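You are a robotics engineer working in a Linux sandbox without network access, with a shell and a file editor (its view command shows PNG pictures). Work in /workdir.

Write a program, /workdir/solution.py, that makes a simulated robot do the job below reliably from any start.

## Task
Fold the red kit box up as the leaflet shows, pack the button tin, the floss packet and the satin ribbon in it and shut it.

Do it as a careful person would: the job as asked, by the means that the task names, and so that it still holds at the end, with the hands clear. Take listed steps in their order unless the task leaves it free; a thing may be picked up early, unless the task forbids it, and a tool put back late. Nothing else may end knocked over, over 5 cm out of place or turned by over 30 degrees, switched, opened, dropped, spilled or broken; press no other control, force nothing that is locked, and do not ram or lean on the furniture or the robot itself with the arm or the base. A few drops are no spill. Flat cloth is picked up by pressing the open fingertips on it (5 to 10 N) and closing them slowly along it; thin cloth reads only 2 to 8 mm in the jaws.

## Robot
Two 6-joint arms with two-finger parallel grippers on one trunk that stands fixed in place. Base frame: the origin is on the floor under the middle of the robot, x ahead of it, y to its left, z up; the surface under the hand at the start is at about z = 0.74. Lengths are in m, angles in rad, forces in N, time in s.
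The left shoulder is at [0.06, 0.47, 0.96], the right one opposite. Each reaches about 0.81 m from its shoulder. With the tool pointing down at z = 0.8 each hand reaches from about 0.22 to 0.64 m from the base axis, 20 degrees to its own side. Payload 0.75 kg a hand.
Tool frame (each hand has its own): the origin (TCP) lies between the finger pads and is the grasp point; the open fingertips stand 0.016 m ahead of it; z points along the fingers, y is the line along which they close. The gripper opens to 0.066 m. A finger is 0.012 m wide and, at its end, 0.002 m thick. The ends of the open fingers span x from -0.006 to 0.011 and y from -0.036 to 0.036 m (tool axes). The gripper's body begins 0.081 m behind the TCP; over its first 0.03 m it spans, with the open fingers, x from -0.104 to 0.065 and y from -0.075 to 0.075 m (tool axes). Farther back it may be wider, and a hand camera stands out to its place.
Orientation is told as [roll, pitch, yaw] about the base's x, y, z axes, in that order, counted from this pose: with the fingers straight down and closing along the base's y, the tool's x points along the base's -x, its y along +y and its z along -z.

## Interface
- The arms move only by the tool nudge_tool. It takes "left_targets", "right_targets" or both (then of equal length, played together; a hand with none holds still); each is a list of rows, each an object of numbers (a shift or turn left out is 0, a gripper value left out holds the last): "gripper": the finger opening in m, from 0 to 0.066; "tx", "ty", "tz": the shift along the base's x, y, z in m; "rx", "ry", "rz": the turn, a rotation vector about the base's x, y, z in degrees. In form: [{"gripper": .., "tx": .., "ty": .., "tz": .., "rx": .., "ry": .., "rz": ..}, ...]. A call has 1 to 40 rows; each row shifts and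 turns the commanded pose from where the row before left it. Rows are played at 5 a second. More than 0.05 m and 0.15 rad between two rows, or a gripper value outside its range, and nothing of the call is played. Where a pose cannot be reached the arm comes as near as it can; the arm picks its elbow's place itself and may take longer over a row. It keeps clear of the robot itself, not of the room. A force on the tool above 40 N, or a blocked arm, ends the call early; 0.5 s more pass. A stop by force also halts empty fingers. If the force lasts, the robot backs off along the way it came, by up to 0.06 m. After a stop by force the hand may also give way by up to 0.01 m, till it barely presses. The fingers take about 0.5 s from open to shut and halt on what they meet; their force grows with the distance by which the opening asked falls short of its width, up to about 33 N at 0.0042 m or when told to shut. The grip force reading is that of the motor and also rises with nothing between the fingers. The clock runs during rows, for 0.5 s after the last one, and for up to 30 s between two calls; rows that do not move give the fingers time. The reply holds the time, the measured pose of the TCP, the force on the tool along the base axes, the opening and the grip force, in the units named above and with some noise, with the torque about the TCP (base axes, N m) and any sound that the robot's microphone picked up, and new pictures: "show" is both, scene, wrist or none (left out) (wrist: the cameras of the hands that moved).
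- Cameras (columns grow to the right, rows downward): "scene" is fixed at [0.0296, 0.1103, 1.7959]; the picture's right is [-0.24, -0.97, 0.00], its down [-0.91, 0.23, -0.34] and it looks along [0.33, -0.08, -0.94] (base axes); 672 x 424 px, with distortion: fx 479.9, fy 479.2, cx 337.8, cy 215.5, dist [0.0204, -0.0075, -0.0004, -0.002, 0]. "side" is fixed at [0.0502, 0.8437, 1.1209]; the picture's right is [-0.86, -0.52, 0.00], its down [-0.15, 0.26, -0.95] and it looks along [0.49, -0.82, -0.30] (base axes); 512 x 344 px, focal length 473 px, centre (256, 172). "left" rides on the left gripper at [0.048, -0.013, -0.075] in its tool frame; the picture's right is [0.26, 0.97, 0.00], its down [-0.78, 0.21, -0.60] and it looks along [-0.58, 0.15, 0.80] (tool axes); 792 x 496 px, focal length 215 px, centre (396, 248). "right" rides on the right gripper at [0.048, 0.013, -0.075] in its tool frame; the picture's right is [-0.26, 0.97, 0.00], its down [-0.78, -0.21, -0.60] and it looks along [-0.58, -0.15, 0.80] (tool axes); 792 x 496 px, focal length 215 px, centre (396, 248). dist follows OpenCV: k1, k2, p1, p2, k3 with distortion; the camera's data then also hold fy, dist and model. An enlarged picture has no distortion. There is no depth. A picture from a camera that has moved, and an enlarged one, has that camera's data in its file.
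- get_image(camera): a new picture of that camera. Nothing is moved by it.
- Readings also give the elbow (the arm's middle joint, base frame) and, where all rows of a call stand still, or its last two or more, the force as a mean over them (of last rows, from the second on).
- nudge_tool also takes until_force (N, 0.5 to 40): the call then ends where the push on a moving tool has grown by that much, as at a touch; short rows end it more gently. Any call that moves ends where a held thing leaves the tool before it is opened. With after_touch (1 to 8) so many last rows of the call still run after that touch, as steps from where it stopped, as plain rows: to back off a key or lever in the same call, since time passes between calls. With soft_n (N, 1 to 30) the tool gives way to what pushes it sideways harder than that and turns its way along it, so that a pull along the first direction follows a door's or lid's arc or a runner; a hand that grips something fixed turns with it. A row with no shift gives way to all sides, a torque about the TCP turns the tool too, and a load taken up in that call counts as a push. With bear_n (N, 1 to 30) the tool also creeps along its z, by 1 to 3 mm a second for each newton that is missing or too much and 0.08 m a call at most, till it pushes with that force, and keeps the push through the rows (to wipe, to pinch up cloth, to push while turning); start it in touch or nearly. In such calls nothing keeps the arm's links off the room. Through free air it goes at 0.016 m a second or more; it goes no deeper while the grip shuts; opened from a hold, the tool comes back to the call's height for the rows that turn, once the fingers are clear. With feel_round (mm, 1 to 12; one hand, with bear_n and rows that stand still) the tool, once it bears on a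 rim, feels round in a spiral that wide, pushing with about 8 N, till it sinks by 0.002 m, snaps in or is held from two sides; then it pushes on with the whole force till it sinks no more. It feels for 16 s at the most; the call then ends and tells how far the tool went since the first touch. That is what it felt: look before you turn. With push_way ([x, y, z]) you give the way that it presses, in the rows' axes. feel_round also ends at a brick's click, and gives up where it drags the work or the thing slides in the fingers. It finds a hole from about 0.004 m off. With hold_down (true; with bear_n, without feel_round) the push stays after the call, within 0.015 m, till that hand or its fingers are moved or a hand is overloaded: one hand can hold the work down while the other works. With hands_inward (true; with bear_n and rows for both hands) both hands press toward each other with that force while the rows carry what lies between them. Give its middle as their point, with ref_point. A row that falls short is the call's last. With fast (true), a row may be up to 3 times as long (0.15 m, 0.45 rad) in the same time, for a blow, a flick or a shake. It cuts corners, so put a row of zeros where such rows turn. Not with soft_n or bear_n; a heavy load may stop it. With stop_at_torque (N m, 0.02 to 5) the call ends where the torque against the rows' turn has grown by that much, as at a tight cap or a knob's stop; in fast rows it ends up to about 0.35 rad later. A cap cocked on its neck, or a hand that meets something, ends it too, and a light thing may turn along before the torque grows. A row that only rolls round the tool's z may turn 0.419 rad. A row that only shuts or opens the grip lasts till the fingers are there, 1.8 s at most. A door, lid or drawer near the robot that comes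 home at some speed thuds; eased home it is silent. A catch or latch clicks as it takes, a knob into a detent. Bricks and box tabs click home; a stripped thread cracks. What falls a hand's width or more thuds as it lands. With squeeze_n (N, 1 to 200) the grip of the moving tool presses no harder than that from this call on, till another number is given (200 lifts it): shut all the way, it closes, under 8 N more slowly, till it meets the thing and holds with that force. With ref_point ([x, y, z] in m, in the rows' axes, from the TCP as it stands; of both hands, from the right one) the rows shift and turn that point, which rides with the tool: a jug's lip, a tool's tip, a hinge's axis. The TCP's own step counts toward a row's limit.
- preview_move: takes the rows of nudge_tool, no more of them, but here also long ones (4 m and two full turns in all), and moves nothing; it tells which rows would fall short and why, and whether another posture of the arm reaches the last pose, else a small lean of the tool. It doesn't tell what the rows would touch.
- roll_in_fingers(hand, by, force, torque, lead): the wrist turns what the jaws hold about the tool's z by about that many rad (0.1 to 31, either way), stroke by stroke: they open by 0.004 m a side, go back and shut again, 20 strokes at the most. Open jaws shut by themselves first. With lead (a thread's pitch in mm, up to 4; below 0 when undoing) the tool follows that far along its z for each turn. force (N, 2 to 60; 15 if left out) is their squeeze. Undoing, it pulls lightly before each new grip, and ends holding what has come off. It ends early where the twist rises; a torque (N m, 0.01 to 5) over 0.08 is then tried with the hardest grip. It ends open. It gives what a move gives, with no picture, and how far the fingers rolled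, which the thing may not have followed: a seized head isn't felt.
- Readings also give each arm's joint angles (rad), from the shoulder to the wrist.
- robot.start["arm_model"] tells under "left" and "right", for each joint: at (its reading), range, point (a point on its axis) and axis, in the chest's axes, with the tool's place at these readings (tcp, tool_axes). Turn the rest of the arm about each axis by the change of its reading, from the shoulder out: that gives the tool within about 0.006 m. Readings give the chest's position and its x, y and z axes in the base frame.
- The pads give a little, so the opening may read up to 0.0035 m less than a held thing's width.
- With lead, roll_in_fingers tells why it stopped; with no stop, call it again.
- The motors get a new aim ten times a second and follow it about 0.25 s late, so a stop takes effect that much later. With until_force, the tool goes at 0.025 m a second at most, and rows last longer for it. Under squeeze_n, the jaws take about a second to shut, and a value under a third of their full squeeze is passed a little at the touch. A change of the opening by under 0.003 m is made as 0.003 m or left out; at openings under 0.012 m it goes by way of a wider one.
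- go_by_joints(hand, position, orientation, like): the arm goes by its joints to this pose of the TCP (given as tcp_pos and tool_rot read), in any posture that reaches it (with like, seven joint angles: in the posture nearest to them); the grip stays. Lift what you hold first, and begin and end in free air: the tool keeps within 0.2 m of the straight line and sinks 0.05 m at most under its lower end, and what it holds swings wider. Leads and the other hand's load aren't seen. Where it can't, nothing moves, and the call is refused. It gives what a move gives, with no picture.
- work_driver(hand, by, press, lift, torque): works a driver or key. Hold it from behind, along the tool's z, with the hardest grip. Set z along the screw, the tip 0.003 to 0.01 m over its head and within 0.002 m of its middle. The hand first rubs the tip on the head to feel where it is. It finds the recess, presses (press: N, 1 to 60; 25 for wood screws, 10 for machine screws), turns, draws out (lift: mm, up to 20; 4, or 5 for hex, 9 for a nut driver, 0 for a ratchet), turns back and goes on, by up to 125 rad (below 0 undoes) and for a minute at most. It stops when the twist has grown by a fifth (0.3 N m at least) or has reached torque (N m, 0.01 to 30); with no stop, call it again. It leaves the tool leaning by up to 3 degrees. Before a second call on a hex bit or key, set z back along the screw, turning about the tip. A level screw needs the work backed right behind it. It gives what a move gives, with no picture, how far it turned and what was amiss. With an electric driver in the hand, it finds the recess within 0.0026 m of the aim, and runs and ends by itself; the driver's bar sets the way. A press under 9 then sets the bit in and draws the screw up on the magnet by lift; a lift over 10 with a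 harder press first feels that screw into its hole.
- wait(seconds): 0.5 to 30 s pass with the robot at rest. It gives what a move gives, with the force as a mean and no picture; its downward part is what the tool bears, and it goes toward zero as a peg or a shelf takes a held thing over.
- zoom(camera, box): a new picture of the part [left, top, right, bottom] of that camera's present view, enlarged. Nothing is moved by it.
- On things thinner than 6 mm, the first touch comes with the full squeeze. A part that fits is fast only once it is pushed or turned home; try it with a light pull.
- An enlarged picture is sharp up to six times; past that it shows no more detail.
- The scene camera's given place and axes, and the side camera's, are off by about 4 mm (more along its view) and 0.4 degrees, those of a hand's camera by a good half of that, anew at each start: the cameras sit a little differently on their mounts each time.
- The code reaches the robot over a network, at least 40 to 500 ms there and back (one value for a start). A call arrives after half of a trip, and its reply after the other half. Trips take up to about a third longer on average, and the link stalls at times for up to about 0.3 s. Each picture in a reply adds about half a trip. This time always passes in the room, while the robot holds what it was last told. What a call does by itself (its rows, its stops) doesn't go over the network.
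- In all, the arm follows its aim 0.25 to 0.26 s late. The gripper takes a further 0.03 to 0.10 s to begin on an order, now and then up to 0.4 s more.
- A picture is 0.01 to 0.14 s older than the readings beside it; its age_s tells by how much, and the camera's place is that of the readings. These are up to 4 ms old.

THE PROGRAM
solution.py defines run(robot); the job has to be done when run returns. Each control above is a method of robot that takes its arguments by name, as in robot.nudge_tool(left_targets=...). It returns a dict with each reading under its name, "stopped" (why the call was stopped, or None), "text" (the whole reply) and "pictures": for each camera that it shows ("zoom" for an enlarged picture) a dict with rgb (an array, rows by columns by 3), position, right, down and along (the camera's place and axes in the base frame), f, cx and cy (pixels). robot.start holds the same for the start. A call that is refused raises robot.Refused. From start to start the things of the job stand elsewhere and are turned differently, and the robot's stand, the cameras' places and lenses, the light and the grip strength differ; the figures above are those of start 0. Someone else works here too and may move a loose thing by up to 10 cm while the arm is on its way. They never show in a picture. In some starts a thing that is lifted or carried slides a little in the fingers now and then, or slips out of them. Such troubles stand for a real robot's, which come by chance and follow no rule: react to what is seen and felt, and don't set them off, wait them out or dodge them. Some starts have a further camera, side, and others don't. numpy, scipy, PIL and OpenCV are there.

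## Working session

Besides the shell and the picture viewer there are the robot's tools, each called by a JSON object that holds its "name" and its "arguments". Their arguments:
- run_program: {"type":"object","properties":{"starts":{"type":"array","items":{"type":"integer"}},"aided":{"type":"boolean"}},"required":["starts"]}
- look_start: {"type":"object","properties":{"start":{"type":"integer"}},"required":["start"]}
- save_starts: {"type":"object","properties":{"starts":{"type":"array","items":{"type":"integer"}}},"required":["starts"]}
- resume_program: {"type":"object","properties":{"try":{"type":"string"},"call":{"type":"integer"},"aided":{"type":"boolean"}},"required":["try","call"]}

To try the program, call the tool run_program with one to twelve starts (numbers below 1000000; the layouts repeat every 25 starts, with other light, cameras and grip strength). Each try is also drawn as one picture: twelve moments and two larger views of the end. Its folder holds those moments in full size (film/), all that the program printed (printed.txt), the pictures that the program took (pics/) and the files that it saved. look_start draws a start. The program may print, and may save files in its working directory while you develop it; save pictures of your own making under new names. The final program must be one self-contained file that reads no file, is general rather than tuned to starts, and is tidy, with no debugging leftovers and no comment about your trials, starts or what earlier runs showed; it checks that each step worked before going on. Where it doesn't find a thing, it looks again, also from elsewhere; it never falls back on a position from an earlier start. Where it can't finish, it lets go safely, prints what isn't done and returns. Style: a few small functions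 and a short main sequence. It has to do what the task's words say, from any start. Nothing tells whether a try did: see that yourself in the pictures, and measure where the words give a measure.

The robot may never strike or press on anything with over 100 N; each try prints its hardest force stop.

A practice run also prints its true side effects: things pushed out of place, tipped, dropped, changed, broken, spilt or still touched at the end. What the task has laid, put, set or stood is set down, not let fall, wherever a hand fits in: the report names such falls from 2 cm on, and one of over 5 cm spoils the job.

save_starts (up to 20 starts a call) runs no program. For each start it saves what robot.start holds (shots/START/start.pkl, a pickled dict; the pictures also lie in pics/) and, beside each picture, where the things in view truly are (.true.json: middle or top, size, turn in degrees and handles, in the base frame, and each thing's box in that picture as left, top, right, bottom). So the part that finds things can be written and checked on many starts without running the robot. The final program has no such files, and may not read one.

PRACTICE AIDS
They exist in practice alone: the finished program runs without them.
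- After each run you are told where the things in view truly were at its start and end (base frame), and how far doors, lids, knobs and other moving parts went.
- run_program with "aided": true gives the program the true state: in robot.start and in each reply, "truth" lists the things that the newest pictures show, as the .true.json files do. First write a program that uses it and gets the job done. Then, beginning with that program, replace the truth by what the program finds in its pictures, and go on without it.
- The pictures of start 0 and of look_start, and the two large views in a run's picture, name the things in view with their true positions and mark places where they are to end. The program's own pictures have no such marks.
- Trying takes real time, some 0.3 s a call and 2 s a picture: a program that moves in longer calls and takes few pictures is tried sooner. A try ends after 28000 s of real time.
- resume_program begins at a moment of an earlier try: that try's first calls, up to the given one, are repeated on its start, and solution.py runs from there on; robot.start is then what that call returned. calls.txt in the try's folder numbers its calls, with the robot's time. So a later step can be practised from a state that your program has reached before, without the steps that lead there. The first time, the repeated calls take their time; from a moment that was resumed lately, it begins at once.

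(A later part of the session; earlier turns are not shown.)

```bash
cd /workdir; cat src/a_geom.py src/b_arm.py src/c_box.py
```

```text
"""Fold the red kit box, pack the tin, the floss and the ribbon, and shut it.

Lengths are in mm and angles in degrees, except joint angles (rad).
"""
from contextlib import contextmanager, suppress
from functools import partial
from itertools import combinations, product

import cv2
import numpy as np
from scipy.optimize import least_squares
from scipy.spatial.transform import Rotation

TABLE = 740.0
X, Y, Z = np.eye(3)
inv, norm = np.linalg.inv, np.linalg.norm


class Trouble(Exception):
    """A step did not work."""


class Slip(Trouble):
    """The robot has halted because something left the fingers."""


# ---------------------------------------------------------------- geometry

def unit(v):
    return np.asarray(v, float) / norm(v)


def pose(p=(0, 0, 0), R=np.eye(3)):
    T = np.eye(4)
    T[:3, :3], T[:3, 3] = R, p
    return T


def carry(T, points):
    return np.asarray(points) @ T[:3, :3].T + T[:3, 3]


def twist(x):
    """Pose from a shift and a rotation vector in degrees."""
    return pose(x[:3], cv2.Rodrigues(np.radians(np.asarray(x[3:6], float)))[0])


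def turn(axis, angle, about=(0, 0, 0)):
    T = twist([0, 0, 0, *(angle * unit(axis))])
    return pose(about - T[:3, :3] @ about, T[:3, :3])


def rotation_between(A, B):
    return np.degrees(Rotation.from_matrix(B[:3, :3] @ A[:3, :3].T).as_rotvec())


def blend(A, B, share):
    R = twist([0, 0, 0, *(share * rotation_between(A, B))])[:3, :3] @ A[:3, :3]
    return pose(A[:3, 3] + share * (B[:3, 3] - A[:3, 3]), R)


def way_between(A, B):
    steps = 1 + int(max(norm(B[:3, 3] - A[:3, 3]) / 6, norm(rotation_between(A, B)) / 3))
    return [blend(A, B, (k + 1) / steps) for k in range(steps)]


def raised(T, by):
    return pose(by * Z) @ T


# -------------------------------------------------------------------- arms

UPPER_ARM, ELBOW_BEND, FOREARM, HAND = np.hypot(300, 60), np.arctan2(60, 300), 300.0, 200.0
JOINT_LOW = np.array([-3.0, -1.7, 0.3, -2.8, 0.25, -2.95])
JOINT_HIGH = np.array([3.0, 1.19, 3.0, 2.8, 2.1, 2.95])
JOINT_LAG = np.array([6, 11, 7.5, 3, 2.5, 5]) * 1e-3
JOINT_DROOP = np.array([0, 21, 0, 0, 0, 0]) * 1e-3
JOINT_STIFFNESS = np.array([85, 240, 240, 60, 125, 40]) * 1e3
OPEN, SHUT = 66.0, 0.0
ROW_TIME, STILL = 0.2, {"tx": 0.0}


def about_y(a):
    return np.array([[np.cos(a), 0, np.sin(a)], [0, 1, 0], [-np.sin(a), 0, np.cos(a)]])


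def about_z(a):
    return np.array([[np.cos(a), -np.sin(a), 0], [np.sin(a), np.cos(a), 0], [0, 0, 1]])


def tool_axes(back, bulge):
    """Tool axes with the wrist toward `back` and the gripper's bulky side toward `bulge`."""
    z = -unit(back)
    y = unit(np.cross(bulge, z))
    return np.array([np.cross(y, z), y, z]).T


def fingertip(R, opening, finger=None, toward=(), depth=0):
    """Offset from the TCP to the fingertips' middle, or to the tip of the finger on the side `finger`.

    For each direction in `toward`, it is moved out to the surface of the fingers' last `depth` mm.
    """
    sides = (1, -1) if finger is None else (np.sign(R[:, 1] @ finger),)
    corners = np.array([R @ [x, side * (opening / 2 + y), 16 - d] for d in (0, depth) for side in sides
                        for x in (-3.5 - 0.4 * d, 7.5 + 0.25 * d) for y in (-0.35 + 0.1 * d, 1.15 + 0.45 * d)])
    middle = corners[:len(corners) // 2].mean(axis=0)
    return middle + sum((way * max((corners - middle) @ way) for way in toward), np.zeros(3))


class Arm:
    """One arm: its kinematics, its calibration and the moves that it makes."""

    def __init__(self, robot, name):
        self.robot, self.name = robot, name
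        self.side = 1 if name == "left" else -1
        self.shoulder = np.array([60.0, 470.0 * self.side, 960.0])
        self.zero, self.mount = np.zeros(6), np.eye(4)
        self.other, self.taken_at, self.clicks = None, None, 0
        self.start_from(robot.start)

    def start_from(self, reply):
        """Plan on from the readings of an arm at rest, which hangs a little below its command."""
        self.take_readings(reply)
        self.planned, self.drag, self.load = self.joints, np.sign(JOINT_DROOP), np.zeros(3)
        self.aim = self.forward(self.joints - JOINT_DROOP)
        self.sent = self.planned, self.aim, self.drag, self.load

    def take_readings(self, reply):
        a, s = reply[self.name + "_joint angles"], self.side
        self.joints = np.array([-s * a[0], a[1], a[3], -s * a[4], a[5], -s * a[6]])
        self.opening = 1000 * reply[self.name + "_gripper_width"]

    def forward(self, q):
        forearm = about_z(q[0]) @ about_y(q[1] + q[2])
        R = forearm @ about_z(q[3]) @ about_y(q[4]) @ about_z(q[5])
        elbow = self.shoulder + about_z(q[0]) @ about_y(q[1] + ELBOW_BEND)[:, 2] * UPPER_ARM
        return pose(elbow + forearm[:, 2] * FOREARM + R[:, 2] * HAND, R)

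    def inverse(self, T):
        """The joint readings that put the tool at T, or None if it is out of reach."""
        w = T[:3, 3] - T[:3, 2] * HAND - self.shoulder
        d = norm(w)
        if not 100 < d < UPPER_ARM + FOREARM:
            return None
        lift = np.arccos((UPPER_ARM ** 2 + d ** 2 - FOREARM ** 2) / (2 * UPPER_ARM * d))
        elbow = np.arccos((UPPER_ARM ** 2 + FOREARM ** 2 - d ** 2) / (2 * UPPER_ARM * FOREARM))
        q = [np.arctan2(w[1], w[0]), np.arccos(w[2] / d) - lift - ELBOW_BEND, np.pi - elbow + ELBOW_BEND]
        M = (about_z(q[0]) @ about_y(q[1] + q[2])).T @ T[:3, :3]
        q += [np.arctan2(M[1, 2], M[0, 2]), np.arccos(np.clip(M[2, 2], -1, 1)), np.arctan2(M[2, 1], -M[2, 0])]
        q = np.array(q) - self.zero
        return q if np.all((JOINT_LOW < q) & (q < JOINT_HIGH)) else None

    def reaches(self, *poses):
        return all(self.inverse(T) is not None for T in poses)

    def solve(self, T):
        q = self.inverse(T)
        if q is None:
            raise Trouble(f"the {self.name} hand can't reach {T[:3, 3].round()}")
        return q

    @property
    def goal(self):
        return self.forward(self.planned + self.zero)

    @property
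    def tool(self):
        return self.forward(self.joints + self.zero)

    def command(self, q):
        """The joint command that, with sag, friction and the load, brings the joints to q."""
        T = self.forward(q)
        out = T[:2, 2] @ [np.cos(q[0]), np.sin(q[0])]
        upper, fore = np.sin(q[1] + ELBOW_BEND), np.sin(q[1] + q[2])
        sag = [0, 5.2 * upper + 24.5 * fore + 6.1 * out, 2.9 * fore + 1.3 * out, 0, 4.8 * out, 0]
        levers = np.array([carry(self.forward(q + dq) - T, 16 * Z) for dq in 1e-4 * np.eye(6)]) / 1e-4
        return q - 1e-3 * np.array(sag) + JOINT_LAG * self.drag + levers @ self.load / JOINT_STIFFNESS

    def line(self, start, *poses):
        """Joint path along straight lines from `start` through the poses."""
        return [self.solve(T) for A, B in zip((start, *poses), poses) for T in way_between(A, B)]

    def toward(self, T):
        """Joint path along as much of the straight line to T as is in reach."""
        return [self.planned, *map(self.solve, filter(self.reaches, way_between(self.goal, T)))]

    def rows(self, path, speeds, seconds=0.0):
        """Rows that follow a joint path with a gentle start and end."""
        path = np.array([self.planned, *path])
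        tools = [self.forward(q) for q in path]
        shift = norm(np.diff([T[:3, 3] for T in tools], axis=0), axis=1) / speeds
        swing = np.array([norm(rotation_between(A, B)) for A, B in zip(tools, tools[1:])]) / 30
        spin = abs(np.diff(path, axis=0)).max(axis=1) / 0.7
        clock = np.r_[0, np.cumsum(np.max([shift, swing, spin], axis=0) + 1e-9)]
        count = int(np.ceil(max(clock[-1], seconds) / ROW_TIME)) + 2
        k = np.arange(count)
        pace = np.cumsum(np.minimum(1, np.minimum((k + 1) / 2, (count - k) / 4)))
        times = pace / pace[-1] * clock[-1]
        return sum((self.step(np.array([np.interp(t, clock, joint) for joint in path.T])) for t in times), [])

    def step(self, q):
        """The rows that aim the joints at q."""
        self.drag = np.clip(self.drag + (q - self.planned) / 0.005, -1, 1)
        T = self.forward(self.command(q))
        step = np.r_[(T[:3, 3] - self.aim[:3, 3]) / 1000, rotation_between(self.aim, T)]
        parts = 1 + int(max(norm(step[:3]) / 0.049, norm(step[3:]) / 8.5))
        self.planned, self.aim = q, T
        return [dict(zip(("tx", "ty", "tz", "rx", "ry", "rz"), (step / parts).tolist()))] * parts

    def bear(self, load):
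        """The rows that make the fingertips push with this force from now on."""
        rows = []
        for self.load in np.linspace(self.load, load, 4)[1:]:
            rows += self.step(self.planned)
        return rows

    def move(self, *poses, speed=50, seconds=0.0):
        """The rows for straight lines through the poses."""
        return self.rows(self.line(self.goal, *poses), speed, seconds)

    def send(self, rows, **options):
        play({self: rows}, **options)

    def go(self, *poses, speed=50):
        self.send(self.move(*poses, speed=speed))

    def above(self, T, height):
        """T raised to a height over the table, and drawn toward the shoulder if the reach asks for it."""
        rise, home = max(0, TABLE + height - T[2, 3]), unit((self.shoulder - T[:3, 3]) * [1, 1, 0])
        options = [pose(rise * (Z + share * home)) @ T for share in (0, 0.15, 0.3, 0.6, 1)]
        return next(filter(self.reaches, options), options[0])

    def fly(self, T, opening=None, height=90):
        """Up, over through free air, and down to T."""
        above = self.above(T, height)
        up = self.toward(self.above(self.goal, height))
        over = list(np.linspace(up[-1], self.solve(above), 30)[1:])
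        down = self.line(above, T)
        rows = self.rows(up + over + down, np.repeat([120, 200, 120], [len(up), len(over), len(down)]))
        if opening is not None:
            clear = min(len(rows) - 1, 2 + len(up) // 4)
            rows[clear] = dict(rows[clear], gripper=opening / 1000)
        self.send(rows)
        self.take_up_slack(0.3)

    def forget_unsent(self):
        """Go back to the last command that the robot got, after a move couldn't be planned to its end."""
        self.planned, self.aim, self.drag, self.load = self.sent

    def take_up_slack(self, share):
        """In free air: put this share of the joints' error down to a drift of the command."""
        self.aim = self.forward(self.command(self.planned) + share * (self.joints - self.planned))

    def grip(self, opening, squeeze=200):
        """Set the fingers, and return the opening that they came to."""
        self.send([{"gripper": opening / 1000}, STILL], squeeze_n=squeeze)
        return self.opening


def play(plans, **options):
    """Play each arm's rows, all at the same time. A stop halts both arms, also the one that had no rows."""
    count, first = max(map(len, plans.values())), next(iter(plans))
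    for k in range(0, count, 40):
        targets = {arm.name + "_targets": (rows + [STILL] * count)[k:min(count, k + 40)] for arm, rows in plans.items()}
        reply = first.robot.nudge_tool(**targets, **options)
        first.clicks += str(reply.get("heard")).count("click")
        stop = reply["stopped"] or next((text for key, text in reply.items() if "out of reach" in key), None)
        if stop:
            for arm in (first, first.other) if reply["stopped"] else plans:
                arm.start_from(reply)
            raise Slip(stop) if "left the tool" in stop else Trouble(stop)
        for arm in plans:
            arm.take_readings(reply)
            arm.sent = arm.planned, arm.aim, arm.drag, arm.load

# ----------------------------------------------------------------- the box
# Box axes: x toward the far side, y toward the front wall, z up, origin in the
# middle of the base. With the lid on the left, that frame is a mirror image.

CARD = 1.6
ENDS = {"far": 1, "near": -1}


def mirrored(outline):
    return [(-x, y) for x, y in reversed(outline)]


def both_halves(outline):
    return outline + mirrored(outline)


def box_panels():
    """name: (parent, direction away from the crease, place of the crease, flat outline)"""
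    panels = {
        "base": (None, Y, 0, both_halves([(81, -84.6), (81, 84.6)])),
        "front": ("base", Y, 84.6, both_halves([(81.7, 84.6), (81.7, 136.6)])),
        "rim": ("front", Y, 136.6, both_halves([(78.5, 136.6), (78.5, 141.5)])),
        "inner": ("rim", Y, 141.5, both_halves([(78.5, 141.5), (75.4, 191.5), (62.4, 191.5),
                                                (59.8, 193.6), (29, 193.6), (26.5, 191.5)])),
        "back": ("base", -Y, 84.6, both_halves([(80.8, -136.4), (80.8, -84.6)])),
        "lid": ("back", -Y, 136.4, both_halves([(77.6, -298.5), (77.6, -136.4)])),
        "flap": ("lid", -Y, 298.5, both_halves([(61.3, -343.3), (73.5, -298.5)])),
    }
    side = [(81, -82.2), (133, -82.2), (133, 82.2), (81, 82.2)]
    front_ear = [(131.3, 82.2), (131.3, 122.5), (121, 141.8), (83.4, 141.8), (83.4, 82.2)]
    back_ear = [(83.5, -82.2), (83.5, -138.9), (121.4, -138.9), (131.3, -119.5), (131.3, -82.2)]
    wing = [(77.6, -294.3), (122.3, -276.3), (122.3, -190.7), (113.3, -173.2), (104, -158.9),
            (95, -149.2), (85.5, -143), (77.6, -141.5)]
    for end, out, shape in (("far", X, list), ("near", -X, mirrored)):
        panels[end + " side"] = ("base", out, 81, shape(side))
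        panels[end + " front ear"] = (end + " side", Y, 82.2, shape(front_ear))
        panels[end + " back ear"] = (end + " side", -Y, 82.2, shape(back_ear))
        panels[end + " wing"] = ("lid", out, 77.6, shape(wing))
    return panels


PANELS = box_panels()
SLOT = [(26.3, 78), (26.3, 82), (63.3, 82), (63.3, 78)]
SLOTS = [SLOT, mirrored(SLOT)]


class Box:
    """Where the box lies, and how far each crease is folded; the inner wall's angle includes the rim's."""

    def __init__(self, frame, angles=None):
        self.frame = frame
        self.angles = dict(angles or dict.fromkeys(PANELS, 0.0))

    @property
    def yaw(self):
        return np.degrees(np.arctan2(self.frame[1, 0], self.frame[0, 0]))

    def folded(self, angles):
        return Box(self.frame, {**self.angles, **angles})

    def panel(self, name):
        """The transform from the flat blank to where this panel is now."""
        parent, out, crease, _ = PANELS[name]
        if parent is None:
            return self.frame
        angle = self.angles[name] - (self.angles["rim"] if name == "inner" else 0)
        return self.panel(parent) @ turn(np.cross(out, Z), angle, out * crease)

    def spot(self, name, along, out, above=0.0):
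        """A place on a panel: along its crease, out from it, and above its inner face's plane."""
        _, direction, crease, _ = PANELS[name]
        sideways = abs(np.cross(direction, Z))
        return carry(self.panel(name), sideways * along + direction * (crease + out) + Z * above)

    def way(self, direction, name="base"):
        return self.panel(name)[:3, :3] @ direction

    def slope(self, name):
        """How steeply a panel rises from its crease."""
        return np.degrees(np.arcsin(self.way(PANELS[name][1], name)[2]))

    @property
    def top(self):
        """The height of the highest corner over the table."""
        return max(carry(self.panel(name), np.pad(panel[3], ((0, 0), (0, 1))))[:, 2].max()
                   for name, panel in PANELS.items()) - TABLE

    def axes(self, lean, bulge):
        """Tool axes with the wrist leaning by so many degrees toward the box's x and y."""
        return tool_axes(self.way([*np.tan(np.radians(lean)), 1]), self.way(bulge))


def lying_at(x, y, yaw, hand_side):
    """Frame of a box whose front wall faces the left (+1) or the right (-1) arm."""
    return pose((x, y, TABLE + CARD / 2), about_z(np.radians(yaw)) @ np.diag([1, hand_side, 1]))
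```

```bash
cd /workdir; cat src/f_fold.py src/g_pack.py src/h_shut.py
```

```text
# ----------------------------------------------------------------- folding

def slide(job, target):
    """Slide the box to a place, with a fingertip of each hand on it."""
    angles, plans = job.box.angles, {}
    on_front = 0 if angles["front"] > 20 else 40 if angles["near side"] > 20 else 105
    spots = np.array([[0, on_front, CARD / 2], [0, -200, CARD / 2]])
    tracks = np.stack([carry(blend(job.box.frame, target, share), spots * (1 + share / 100))
                       for share in np.linspace(0, 1, 6)], axis=1)
    seconds = norm(tracks[:, -1] - tracks[:, 0], axis=1).max() / 60
    for arm, track in sorted(zip((job.front, job.rear), tracks), key=lambda hand: -norm(hand[0].load)):
        way = unit(track[-1] - track[0])
        track = track + np.outer(np.linspace(0, 8, 6), way)
        for lean in (0.35, 0.6, 0.85):
            R = tool_axes(Z + lean * (arm.side * Y - 0.3 * X), X + arm.side * Y)
            start, *poses = (pose(place - fingertip(R, SHUT, toward=[-Z]), R) for place in track)
            if arm.reaches(start, raised(start, 90), poses[-1], raised(poses[-1], 70)):
                break
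        let_up(arm)
        job.fly(arm, raised(start, 15), SHUT)
        plans[arm] = (arm.move(start, seconds=0.4) + arm.bear(-8 * Z) + arm.bear(4 * way - 8 * Z)
                      + arm.move(*poses, speed=200, seconds=seconds))
    play(plans)
    play({arm: arm.bear(0 * Z) + arm.move(raised(arm.goal, 70), speed=100) for arm in plans})
    job.box.frame = target
    stand_by(job, job.rear, 360)
    survey(job, job.front, doubt=10)


def press(job, arm, spot, R, load):
    """Set the shut fingers on a spot of the box and keep pushing."""
    T = pose(carry(job.box.frame, spot) - fingertip(R, SHUT, toward=[-Z]), R)
    let_up(arm)
    job.fly(arm, raised(T, 15), SHUT)
    arm.send(arm.move(T) + arm.bear(load))


def hold(job, arm, y, brace=np.zeros(3), lean=28):
    """Hold the box down on the table, braced against a push."""
    end = end_of(job, arm)
    press(job, arm, (0, y, CARD / 2), job.box.axes((0, lean) * end[:2], Y * end), brace - 25 * Z)


def spread_for(name):
    """The opening that keeps the idle finger off the card, and the gripper off its neighbours."""
    return OPEN if PANELS[name][1][0] else 40


def at_edge(job, name, along, R, radius, angle=0, above=0):
    """The pose with a fingertip on the level of a panel's outer face, at this distance from its crease."""
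    flat = Box(job.box.frame)
    outward = flat.way(PANELS[name][1])
    spot = flat.folded({name: angle}).spot(name, along, radius, above - CARD / 2)
    return pose(spot - fingertip(R, spread_for(name), outward, [-Z, -outward]), R)


def lift_edge(job, arm, name, at, length, force):
    """Push a fingertip against a flat panel's edge and swing it up."""
    flat, out = Box(job.box.frame), PANELS[name][1]
    outward = flat.way(out)
    job.fly(arm, at(length + 22, above=12), spread_for(name))
    arm.send(arm.move(at(length + 6)) + arm.bear(-6 * (Z + outward)) + arm.move(at(length - 2), speed=15)
             + arm.bear(-6 * Z - (force + 2) * outward) + 2 * [STILL])
    arm.send(arm.bear(-force * outward) + 2 * [STILL])
    rows = []
    for angle in (2, 6, 12, 18, 24, 30, 36, 42):
        arm.load = -force * flat.folded({name: angle / 2}).way(out, name)
        rows += arm.step(arm.solve(at(length - 2, angle)))
    arm.send(rows + [STILL] + arm.bear(0 * Z) + arm.move(at(length + 10, 40), at(length + 22, 12)))
    job.box.angles[name] = 15


def set_ajar(job, arm, name, along, length, R):
    """Lift a panel by its edge till a finger fits under it; try harder, and at a slant, where the finger slips."""
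    slanted = turn(np.cross(Z, job.box.way(PANELS[name][1])), 12)[:3, :3] @ R
    for force, axes in [(10, R), (15, R), (15, slanted)] * 3:
        if job.box.slope(name) > 6:
            return
        at = partial(at_edge, job, name, along, axes)
        outside = at(length + 24)
        if axes is R or arm.reaches(outside, at(length - 4, 42), arm.above(outside, job.headroom(arm) + 45)):
            lift_edge(job, arm, name, at, length, force)
            look(job, arm, name)
    if job.box.slope(name) <= 6:
        raise Trouble(f"the {name} doesn't come up")


def touching(box, name, along, out, R, opening, finger=None, depth=0):
    """The pose in which a fingertip touches a panel's outer face."""
    tip = fingertip(R, opening, finger, [box.way(Z, name)], depth)
    return pose(box.spot(name, along, out, -CARD / 2) - tip, R)


def crease(job, arm, name, least, push):
    """Fold a panel over and hold it there, till it springs back to no less than `least` degrees."""
    top, extra, seconds = (least + 7) / 0.57, 0, 8
    survey(job, arm, name)
    for attempt in range(5):
        if job.box.angles[name] >= least:
            return
        if attempt and job.box.angles[name] > 45:
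            extra, seconds = min(9, extra + least + 4 - job.box.angles[name]), seconds + 5
        way_back = push(min(172, top + extra))
        job.robot.wait(seconds=seconds)
        arm.go(*way_back)
        job.box.angles[name] = least + 4
        survey(job, arm, name)
    raise Trouble(f"the {name} doesn't stay folded")


def fold_flap(job, arm, name, least, along, length, R):
    """Get a finger under a flap that lies on the table, and fold it over."""
    outward = job.box.way(PANELS[name][1])

    def at(angle, out=length - 10):
        return touching(job.box.folded({name: angle}), name, along, out, R, spread_for(name), outward)

    def push(top):
        set_ajar(job, arm, name, along, length, R)
        first = max(job.box.angles[name] - 30, 3)
        job.fly(arm, at(first, length + 12), spread_for(name))
        arm.go(*map(at, np.linspace(first, top, 16)))
        return map(at, np.linspace(top, least - 25, 10))

    crease(job, arm, name, least, push)


def fold_side(job, end):
    out = ENDS[end] * X
    hold(job, job.rear, -38, job.box.way(5 * out))
    fold_flap(job, job.front, end + " side", 83, 12, 52, job.box.axes((12 * out[0], 22), Y))


def fold_front_ear(job, end):
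    """Take an ear between the slightly open fingers and turn it in."""
    arm, name, sign = job.front, end + " front ear", ENDS[end]

    def at(box, opening):
        R = tool_axes(Z, -sign * box.way(Y, name))
        return touching(box, name, sign * 101, 46, R, opening, -box.way(Z, name))

    def sweep(start, stop):
        return [at(job.box.folded({name: a, end + " side": 88}), 8) for a in np.linspace(start, stop, 14)]

    def push(top):
        job.fly(arm, pose(job.box.way(-10 * Z, name)) @ at(job.box, 26), 26)
        rows = arm.move(*sweep(job.box.angles[name], top))
        arm.send([dict(rows[0], gripper=0.008), *rows[1:]])
        return sweep(top, 70)

    crease(job, arm, name, 70, push)


def fold_front_ears(job):
    hold(job, job.rear, -110)
    for end in ENDS:
        fold_front_ear(job, end)


def crease_inner_wall(job):
    """Bend the inner wall back over the front wall while the other hand holds that down."""
    arm, R = job.front, job.box.axes((0, 38), X)

    def at(angle, out=32):
        return touching(job.box.folded({"inner": angle}), "inner", 20, out, R, SHUT)

    def push(top):
        set_ajar(job, arm, "inner", 0, 50, job.box.axes((22, 17), X))
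        first = max(job.box.angles["inner"] - 30, 3)
        job.fly(arm, at(first, 62), SHUT)
        arm.go(*map(at, np.linspace(first, min(top, 148), 16), np.linspace(42, 32, 16)))
        return map(at, np.linspace(min(top, 148), 50, 10))

    hold(job, job.rear, 95, job.box.way(5 * Y), lean=33)
    crease(job, arm, "inner", 72, push)


def on_front_wall(box, angle, out=42, along=0):
    return touching(box.folded({"front": angle}), "front", along, out, box.axes((0, 35), X), OPEN, box.way(Y))


def raise_front_wall(job, angle):
    first = np.clip(job.box.angles["front"] - 30, 3, 18)
    job.fly(job.front, on_front_wall(job.box, first, 80), OPEN)
    job.front.go(*(on_front_wall(job.box, a) for a in np.linspace(first, angle, 12)))


def stand_side(job, end):
    """Push a side upright, so that its ear is low enough for the inner wall to pass over it."""
    name, R = end + " side", job.box.axes((0, 20), Y)
    outside, inside = (touching(job.box.folded({name: a}), name, 10, 42, R, OPEN, job.box.way(PANELS[name][1]))
                       for a in (62, 97))
    job.fly(job.front, outside, OPEN)
    job.front.send(job.front.move(inside) + 2 * [STILL] + job.front.move(outside))


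def spanning(box, one, other):
    """Pose and opening that put the two fingertips on two spots."""
    R = tool_axes(Z - unit(other - one)[2] * unit(other - one), box.way(X))
    return pose((one + other) / 2 - fingertip(R, SHUT), R), min(OPEN, norm(other - one))


def follow(arm, stations, **options):
    """Go through poses and openings, one in each row."""
    rows = arm.move(stations[0][0], speed=100)
    rows = [dict(row, gripper=stations[0][1] / 1000) for row in rows]
    for T, opening in stations:
        rows += [dict(row, gripper=opening / 1000) for row in arm.step(arm.solve(T))]
    arm.send(rows, **options)


def straddling(box, roll):
    """One fingertip on the upright front wall and the other on the inner wall."""
    box = box.folded({"front": 85, "inner": roll, "rim": max(box.angles["rim"], roll - 125)})
    inner = box.spot("inner", 45, np.interp(roll, (110, 150), (42, 35)), -CARD / 2)
    return spanning(box, inner, box.spot("front", 45, min(42, inner[2] - TABLE), -CARD / 2))


def on_hem(box, y, lean):
    R = box.axes((0, lean), X)
    return pose(carry(box.frame, (45, y, 13)) - fingertip(R, SHUT), R)


@contextmanager
def despite_slip(holder):
    """The card may spring off a fingertip as it snaps in. That halts both arms, so hold the box down again."""
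    load = holder.load
    try:
        yield
    except Slip:
        holder.send(holder.bear(load))


def roll_over(job):
    """Roll the inner wall over the ears."""
    arm = job.front
    raise_front_wall(job, 80)
    arm.go(on_front_wall(job.box, 85, along=45))
    stations = [straddling(job.box, a) for a in np.linspace(min(job.box.angles["inner"] - 12, 76), 172, 24)]
    while stations:
        with despite_slip(job.rear):
            return follow(arm, stations, squeeze_n=15)
        del stations[:2 + np.argmin([norm(rotation_between(T, arm.goal)) for T, _ in stations])]


def pinch_hem(job):
    """Pinch the inner wall against the front wall, low down and with a rocking move. False if it jams."""
    arm = job.front
    start, rocked, end = (on_hem(job.box, *place) for place in ((75, -4), (79, 12), (82, 0)))
    for attempt in range(4):
        with despite_slip(job.rear):
            arm.send([{"gripper": 0.024}] + arm.move(start), squeeze_n=200)
            arm.send([{"gripper": 0.0}] + 2 * [STILL] + arm.move(rocked, seconds=1) + arm.move(end, seconds=1))
            if arm.opening < 10:
                return True
    return False


def seat_tabs(job):
    """Press on the rim with the other hand, and ease the pinch so that the tabs drop into their slots."""
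    pincher, arm, R = job.front, job.rear, job.box.axes((-26, -4), Y)
    T = pose(carry(job.box.frame, (-55, 82, 56)) - fingertip(R, SHUT, toward=[-Z]), R)
    over, aside = T @ pose(-20 * Z), pose(job.box.way((0, -220, 30))) @ T
    let_up(arm)
    arm.go(pose(job.box.way((0, -60, 50))) @ arm.goal, speed=100)
    job.fly(arm, aside)
    arm.send(arm.move(over, speed=100) + arm.move(T))
    for force in (30, 18, 32):
        arm.send(arm.bear(-force * Z))
        pincher.grip(12)
        pincher.grip(SHUT)
    pincher.grip(30)
    arm.send(arm.bear(0 * Z) + arm.move(over) + arm.move(aside, speed=100))


def crease_front_wall(job):
    def push(top):
        set_ajar(job, job.front, "front", 0, 58, job.box.axes((0, 15), X))
        raise_front_wall(job, 86)
        return (on_front_wall(job.box, a) for a in np.linspace(86, 25, 8))

    hold(job, job.rear, -60, job.box.way(5 * Y))
    crease(job, job.front, "front", 36, push)


def front_stands(job):
    """An unlocked front wall springs back."""
    locked = {end + part: 90 for end in ENDS for part in (" side", " front ear")}
    locked.update(front=90, rim=90, inner=180)
    job.box.angles.update(locked)
    survey(job, job.front, "front")
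    stands = job.box.angles["front"] > 78
    job.box.angles.update(locked if stands else dict(front=50, rim=0, inner=90))
    return stands


def lock_front_wall(job):
    """Swing the front wall up, roll it over the ears and lock its two tabs, which click, in the base."""
    for attempt in range(5):
        hold(job, job.rear, -60, job.box.way(5 * Y))
        for end in ENDS:
            stand_side(job, end)
        roll_over(job)
        pinched = pinch_hem(job)
        if pinched:
            seat_tabs(job)
        job.front.grip(OPEN)
        if (sum(arm.clicks for arm in job.arms) >= 2 or pinched and attempt >= 2) and front_stands(job):
            return
        survey(job, job.front, "front", "inner")
    raise Trouble("the front wall doesn't lock")


def hold_by_rim(job):
    press(job, job.front, (0, 81, 53), job.box.axes((0, 30), Y), -12 * Z)


def fold_back_ear(job, end):
    """Sweep an ear round with one finger. It has to stay in past the back wall's crease, or it blocks that wall."""
    arm, name, R = job.rear, end + " back ear", job.box.axes((0, -8), -Y)

    def at(angle):
        return touching(job.box.folded({name: angle}), name, ENDS[end] * 111, 42, R, OPEN,
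                        job.box.way(-ENDS[end] * X), depth=18)

    def push(top):
        first = job.box.angles[name] - 20 if job.box.angles[name] > 40 else min(job.box.angles[name], 0) - 16
        job.fly(arm, at(first), OPEN)
        arm.go(*map(at, np.linspace(first, top, 20)))
        return map(at, np.linspace(top, 70, 10))

    hold_by_rim(job)
    crease(job, arm, name, 88, push)


def fold_wing(job, end):
    out = ENDS[end] * X
    press(job, job.front, (-35 * out[0], -195, CARD / 2), job.box.axes((0, 28), Y), job.box.way(5 * out) - 25 * Z)
    fold_flap(job, job.rear, end + " wing", 86, -255, 44.7, job.box.axes((12 * out[0], -18 - 6 * out[0]), -Y))


def fold_lid_flap(job):
    press(job, job.front, (0, -160, CARD / 2), job.box.axes((0, 26), Y), job.box.way(-5 * Y) - 25 * Z)
    fold_flap(job, job.rear, "flap", 58, 0, 44.8, job.box.axes((16, -5), X))


def lift_lid(job, top):
    """Take the lid by its flap and swing it up, pulled taut so that only the back wall's crease gives."""
    arm, flat = job.rear, job.box.folded({"back": 0, "lid": 0})

    def at(angle):
        box = flat.folded({"back": angle, "flap": min(flat.angles["flap"] + 4, 132 - angle)})
        R = tool_axes(box.way(-Y, "flap"), box.way(X))
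        return pose(box.spot("flap", 0, 22) - fingertip(R, SHUT), R)

    def swing(start, stop):
        rows = []
        for angle in np.linspace(start, stop, 18):
            arm.load = flat.folded({"back": angle}).way(-4 * Y, "lid")
            rows += arm.step(arm.solve(at(angle)))
        return rows

    job.fly(arm, at(job.box.angles["back"]), 40)
    arm.grip(SHUT, 15)
    arm.send(swing(job.box.angles["back"], top))
    job.robot.wait(seconds=2)
    arm.send(swing(top, 18) + arm.bear(0 * Z))
    arm.grip(40)
    arm.go(pose(-60 * arm.goal[:3, 2]) @ arm.goal)
    job.box.angles["back"] = 18


def under_lid(box, back):
    """The pose in which the shut fingers bear the lid from behind."""
    lean, out = np.interp(back, (13, 26), (56, 78)), np.interp(back, (20, 40, 90), (154, 130, 50))
    return touching(box.folded({"back": back, "lid": 0}), "lid", 0, out, box.axes((0, -lean), X), SHUT, depth=8)


def raise_back_wall(job):
    arm, first = job.rear, np.clip(0.72 * job.box.angles["back"], 12, 24)
    job.fly(arm, pose(job.box.way(-35 * Y)) @ under_lid(job.box, first), SHUT)
    arm.go(*(under_lid(job.box, a) for a in np.linspace(first, 90, 20)))


def fold_back_wall(job):
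    """Lift the lid till a finger fits under it, and then crease the back wall upright."""
    hold(job, job.front, 15, lean=20)
    for attempt in range(5):
        survey(job, job.rear, "back")
        if job.box.angles["back"] > 27:
            return let_up(job.front)
        if job.box.angles["back"] < 15:
            lift_lid(job, 60)
            continue
        raise_back_wall(job)
        job.robot.wait(seconds=8)
        job.rear.go(*(under_lid(job.box, a) for a in np.linspace(90, 22, 16)))
        job.rear.go(pose(job.box.way(-50 * Y)) @ job.rear.goal)
        job.box.angles["back"] = 34
    raise Trouble("the back wall doesn't come up")


# --------------------------------------------------------------- the items

PLACES_IN_BOX = {TIN: (28, 30), FLOSS: (-30, 20), SPOOL: (16, -41)}
WORK_AREAS = [(595, -320, 165), (535, -395, 275)]  # far limit, limit on the lid's side, limit on the front's
GRASP_HEIGHT = 4
HAND_OUTLINE = [(-115, 0, 0), (0, 78, 0), (62, 0, 0), (0, -78, 0)]


def half_spans(name, yaw):
    """How far an item that is turned by yaw reaches along x and along y."""
    return norm(about_z(np.radians(yaw))[:2, :2] * ITEMS[name], axis=1) / 2


def in_work_area(job, places, spans):
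    x, y = places[..., 0], job.side * places[..., 1]
    return np.any([(x < far + spans[0]) & (low - spans[1] < y) & (y < high + spans[1])
                   for far, low, high in WORK_AREAS], axis=0)


def over_card(box, places):
    """Which of these places on the table the box covers."""
    return (first_hit(panel_frames(box), 1e5 * Z, level(places, 0).reshape(-1, 3))[0] >= 0).reshape(places.shape[:-1])


def in_the_way(job, name):
    """Whether an item lies where the folding needs room, or on the card, which would drag it along."""
    place = job.items[name]
    footprint = np.mgrid[-0.5:0.5:5j, -0.5:0.5:5j].T * ITEMS[name] @ about_z(np.radians(place[2]))[:2, :2].T
    return in_work_area(job, place, half_spans(name, place[2])) or over_card(job.box, footprint + place[:2]).any()


def in_box(job, name):
    place = job.items[name]
    middle = carry(inv(job.box.frame), level(place[:2], 0))[:2]
    return np.all(abs(middle) + half_spans(name, place[2] - job.box.yaw) < 86)


def room_around(job, name, places):
    """The distance from these places to the nearest other item."""
    return np.min([norm(places - place[:2], axis=-1) for other, place in job.items.items() if other != name], axis=0)


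def locate(job, name):
    job.items[name] = search(job, "the " + name, lambda view: find_item(view, name))


def sight(job, view, name, expected=None):
    """Note where the view shows an item. False if it doesn't."""
    place = find_item(view, name, job.items.get(name, 0 * Z) if expected is None else expected)
    if place is not None:
        job.items[name] = place
    return place is not None


def clear_of_obstacles(job, T):
    """The gripper's body is high enough to overhang the foot of the leaflet, which leans back."""
    corners = carry(T, HAND_OUTLINE)[:, :2]
    return all(xy[0] < 632 or norm(job.obstacles - xy, axis=1).min(initial=99) > 30 for xy in corners)


def upright_over(job, arm, place, yaws):
    """The easiest pose with the fingers straight down around an item at this place, or None."""
    poses = [pose(level(place[:2], GRASP_HEIGHT + 16), tool_axes(Z, about_z(np.radians(yaw))[:, 0])) for yaw in yaws]
    farther = pose([5, -5 * arm.side, 0])
    poses = [T for T in poses if arm.reaches(T, farther @ T, raised(T, 75)) and clear_of_obstacles(job, T)]
    return min(poses, key=lambda T: norm(rotation_between(arm.goal, T)), default=None)


def grasp_pose(job, arm, name):
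    place = job.items[name]
    return upright_over(job, arm, place, range(0, 360, 30) if name == SPOOL else (place[2], place[2] + 180))


def leaning_onto(job, arm, name):
    """The pose for an item that is too far off for an upright grasp: around the spool, or on top of the others."""
    place = level(job.items[name][:2], GRASP_HEIGHT if name == SPOOL else ITEM_HEIGHT)
    home = unit((arm.shoulder - place) * [1, 1, 0])
    for short, lean in product((0, 6, 12), np.arange(0.4, 1.3, 0.05)):
        R = tool_axes(Z + lean * home, -home)
        T = pose(place + short * home - fingertip(R, SHUT, toward=[-Z]), R)
        if arm.reaches(pose(-7 * home) @ T, T, raised(T, 75)):
            return T
    raise Trouble(f"the {name} is out of reach")


def approach(job, arm, name):
    T = grasp_pose(job, arm, name)
    return leaning_onto(job, arm, name) if T is None else T


def close_in(job, arm, name, height):
    """Come down over an item, and follow it if it has been moved. False if it is lost from sight."""
    job.fly(arm, raised(approach(job, arm, name), height), OPEN)
    for attempt in range(4):
        if not sight(job, job.view(arm), name):
            return False
        T = raised(approach(job, arm, name), 28)
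        if norm(T[:3, 3] - arm.goal[:3, 3]) < 5 and norm(rotation_between(arm.goal, T)) < 6:
            return True
        arm.fly(T, height=85)
    return False


def pull_in(job, arm, name):
    """Slide an item toward the shoulder: the spool between the fingers, the others under a fingertip."""
    place, T = job.items[name][:2], approach(job, arm, name)
    home = unit((arm.shoulder - T[:3, 3]) * [1, 1, 0])
    ways = [70 * about_z(angle) @ home for angle in (0, 0.4, -0.4, 0.8, -0.8)]
    way = max(ways, key=lambda way: min(105, room_around(job, name, place + way[:2])))
    while not arm.reaches(pose(way) @ T, raised(pose(way) @ T, 30)) and norm(way) > 5:
        way *= 0.8
    if name != SPOOL:
        T = pose(-4 * home) @ T
        arm.grip(SHUT)
        arm.send(arm.move(T, speed=30) + arm.bear(-7 * Z) + arm.move(pose(way) @ T))
        let_up(arm)
    elif grasp(job, arm, name):
        arm.go(pose(way) @ arm.goal)
        release(arm)
    job.items[name][:2] += way[:2]


def grasp(job, arm, name):
    """Take the item that the hand is right over. False if the fingers don't find it."""
    arm.go(pose((arm.goal - arm.tool)[:3, 3]) @ approach(job, arm, name), speed=30)
    if abs(arm.grip(SHUT, squeeze=8) - ITEMS[name][1]) < 7:
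        arm.taken_at = arm.goal
    else:
        arm.grip(OPEN)
    return arm.taken_at is not None


def release(arm):
    arm.grip(min(OPEN, arm.opening + 12))
    arm.taken_at = None
    arm.go(arm.above(arm.goal, 90), speed=80)


def carry_to(job, arm, place, rim, height):
    """Carry the held item at this height to just over the rim around a place."""
    T = upright_over(job, arm, place, (place[2], place[2] + 180))
    if T is None:
        raise Trouble(f"the {arm.name} hand can't set anything down at {np.round(place[:2])}")
    if arm.goal[0, 3] > 530:
        arm.fly(pose((510 - arm.goal[0, 3]) * X) @ arm.above(arm.goal, height), height=height)
    arm.fly(raised(T, rim + 14), height=height)


def set_down(job, arm, name, place, floor):
    """See how the item sits in the fingers, set it down at the place, and see where it lies."""
    drop = arm.tool[2, 3] - (TABLE + GRASP_HEIGHT + 16)
    held = find_item(job.view(arm), name, arm.tool[:3, 3], ITEM_HEIGHT + drop)
    over = pose([*(place[:2] - (arm.tool[:2, 3] if held is None else held[:2])), 0]) @ arm.goal
    arm.go(raised(over, -5), raised(over, floor - drop), speed=40)
    release(arm)
    arm.grip(OPEN)
    if not sight(job, job.view(arm), name, place):
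        locate(job, name)


def relocate(job, name, done, put):
    """Pick an item up and put it elsewhere, till it is seen to lie where it should."""
    for attempt in range(8):
        if done():
            return
        arm, other = job.arms if job.items[name][1] > 0 else job.arms[::-1]
        park(other)
        if not close_in(job, arm, name, 70 - 18 * (attempt % 2)):
            locate(job, name)
        elif grasp_pose(job, arm, name) is None:
            pull_in(job, arm, name)
        elif not done() and grasp(job, arm, name):
            put(arm)
    raise Trouble(f"the {name} can't be moved")


def parking_place(job, view, name):
    """A bare spot on the item's side of the table that the folding doesn't need, or None."""
    place = job.items[name]
    side = np.sign(place[1])
    bare = bare_table(view) | (norm(MAP - place[:2], axis=-1) < 0.5 * ITEMS[name][0] + 8)
    bare &= ~over_card(job.box, MAP)
    free = (cv2.erode(np.uint8(bare), np.ones((48, 26))) > 0) & ~in_work_area(job, MAP, (55, 36))
    free &= (room_around(job, name, MAP) > 105) & (abs(MAP[..., 0] - 435) < 135) & (side * MAP[..., 1] > 0)
    return min(MAP[free], key=lambda spot: norm(spot - (450, 400 * side)), default=None)


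def move_aside(job, name):
    def put(arm):
        carry_to(job, arm, spot, 0, max(62, job.box.top + 40))
        set_down(job, arm, name, spot, 0)
        park(arm)

    if in_the_way(job, name):
        spot = np.r_[search(job, "room for the " + name, lambda view: parking_place(job, view, name)), 0]
        relocate(job, name, lambda: not in_the_way(job, name), put)


def clear_table(job):
    """Move the items out of the part of the table that the folding needs."""
    view = job.scene()
    for name in ITEMS:
        if not sight(job, view, name) and name not in job.items:
            locate(job, name)
    for name in sorted(ITEMS, key=lambda name: job.items[name][0]):
        move_aside(job, name)


def pack(job, name):
    def spot():
        x, y = PLACES_IN_BOX[name]
        return np.r_[carry(job.box.frame, (x, job.side * y, 0))[:2], job.box.yaw + 90]

    def put(arm):
        carry_to(job, arm, spot(), 53, 90 if arm is job.front else job.box.top + 42)
        look(job, arm)
        set_down(job, arm, name, spot(), CARD)

    relocate(job, name, lambda: in_box(job, name), put)


# ---------------------------------------------------------------- shutting

def across_hinge(box, lid):
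    """Pose and opening with one fingertip on the upright back wall and the other on the lid."""
    box = box.folded({"back": 90, "lid": lid})
    return spanning(box, box.spot("lid", 0, 50, -CARD / 2), box.spot("back", 0, 38, -CARD / 2))


def lower_lid(job, start, stop):
    follow(job.rear, [across_hinge(job.box, a) for a in np.arange(start, stop + 1, 2)])


def tuck_flap(job):
    """Bend the flap in, and keep it so till its edge is down behind the front wall."""
    arm, box, R = job.front, job.box, job.box.axes((0, 52), Y)

    def at(y, z):
        return pose(carry(box.frame, (0, y, z)) - fingertip(R, SHUT), R)

    arm.go(pose(box.way(35 * Y)) @ arm.goal, at(125, 100), at(84, 98), at(70, 92), at(63, 86))
    tips, lids = np.linspace((63, 86), (70, 66), 14), np.linspace(68, 83, 14)
    play({arm: sum((arm.step(arm.solve(at(*tip))) for tip in tips), []),
          job.rear: sum((job.rear.step(job.rear.solve(across_hinge(box, a)[0])) for a in lids), [])})
    arm.go(at(120, 95))


def bring_lid_over(job):
    """One hand brings the lid over, while the other keeps the box from sliding away and tucks the flap in."""
    arm, backstop = job.rear, touching(job.box, "front", 0, 40, job.box.axes((0, 45), Y), SHUT)
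    job.fly(job.front, pose(job.box.way(15 * Y)) @ backstop, SHUT)
    job.front.go(backstop)
    behind = pose(job.box.way(-14 * Y)) @ across_hinge(job.box, 14)[0]
    if job.box.angles["back"] < 65:
        raise_back_wall(job)
        arm.go(pose(job.box.way(-14 * Y)) @ arm.goal)
        follow(arm, [(behind, OPEN)])
    else:
        job.fly(arm, pose(job.box.way(-40 * Y)) @ behind, OPEN)
    job.box.angles.update(back=84, lid=57, flap=90)
    lower_lid(job, 14, 68)
    tuck_flap(job)
    lower_lid(job, 83, 93)
    job.robot.wait(seconds=15)
    arm.go(*(pose(job.box.way(step)) @ arm.goal for step in ((0, -15, 15), (0, -100, 90))))
    job.robot.wait(seconds=5)


def lid_gap(job):
    """By how many degrees the lid is seen to stand open."""
    survey(job, job.front, "back", "lid", doubt=6)
    return 180 - job.box.angles["back"] - job.box.angles["lid"]


def contents_show(job):
    view = job.view(job.front)
    return any(find_item(view, name) is not None for name in (TIN, FLOSS))


def check_contents(job):
    """Pack again whatever is seen to lie outside the box."""
    for arm in job.arms:
        park(arm)
    view = job.scene()
    for name in ITEMS:
        sight(job, view, name)
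        pack(job, name)


def shut(job):
    if job.box.angles["lid"] < 30:
        check_contents(job)
        park(job.rear)
        survey(job, job.front)
        bring_lid_over(job)
    for attempt in range(5):
        park(job.rear)
        gap = lid_gap(job)
        if gap > 10 or contents_show(job):
            bring_lid_over(job)
        elif gap > 4:
            press(job, job.front, (0, 62, 52), job.box.axes((0, 20), Y), -10 * Z)
        else:
            return
    raise Trouble("the lid doesn't stay shut")
```

```bash
cd /workdir; ls runs/073_start103 runs/073_start103/pics | head -30; wc runs/073_start103/calls.txt; grep -n -i "stop\|limit" runs/073_start103/calls.txt | cut -c1-260 | head -30; cat /tmp/w/ed.py
```

```text
runs/073_start103:
calls.txt
film
film.png
pics
printed.txt
solution.py

runs/073_start103/pics:
000_left.json
000_left.png
000_right.json
000_right.png
000_scene.json
000_scene.png
000_side.json
000_side.png
004_scene.json
004_scene.png
006_left.json
006_left.png
009_left.json
009_left.png
011_left.json
011_left.png
014_left.json
014_left.png
017_left.json
017_left.png
021_right.json
  532  2128 12040 runs/073_start103/calls.txt
def sub(f, old, new, count=1):
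    f='/workdir/src/'+f if not f.startswith('/') else f
    s=open(f).read(); assert s.count(old)>=1,(f,old); open(f,'w').write(s.replace(old,new,count))
def between(f, start, stop, new):
    f='/workdir/src/'+f if not f.startswith('/') else f
    s=open(f).read(); a=s.index(start); z=s.index(stop,a) if stop else len(s); open(f,'w').write(s[:a]+new+s[z:])
A,B,C,D,E,F,G,H,M='a_geom.py b_arm.py c_box.py d_vision.py e_job.py f_fold.py g_pack.py h_shut.py y_main.py'.split()
```

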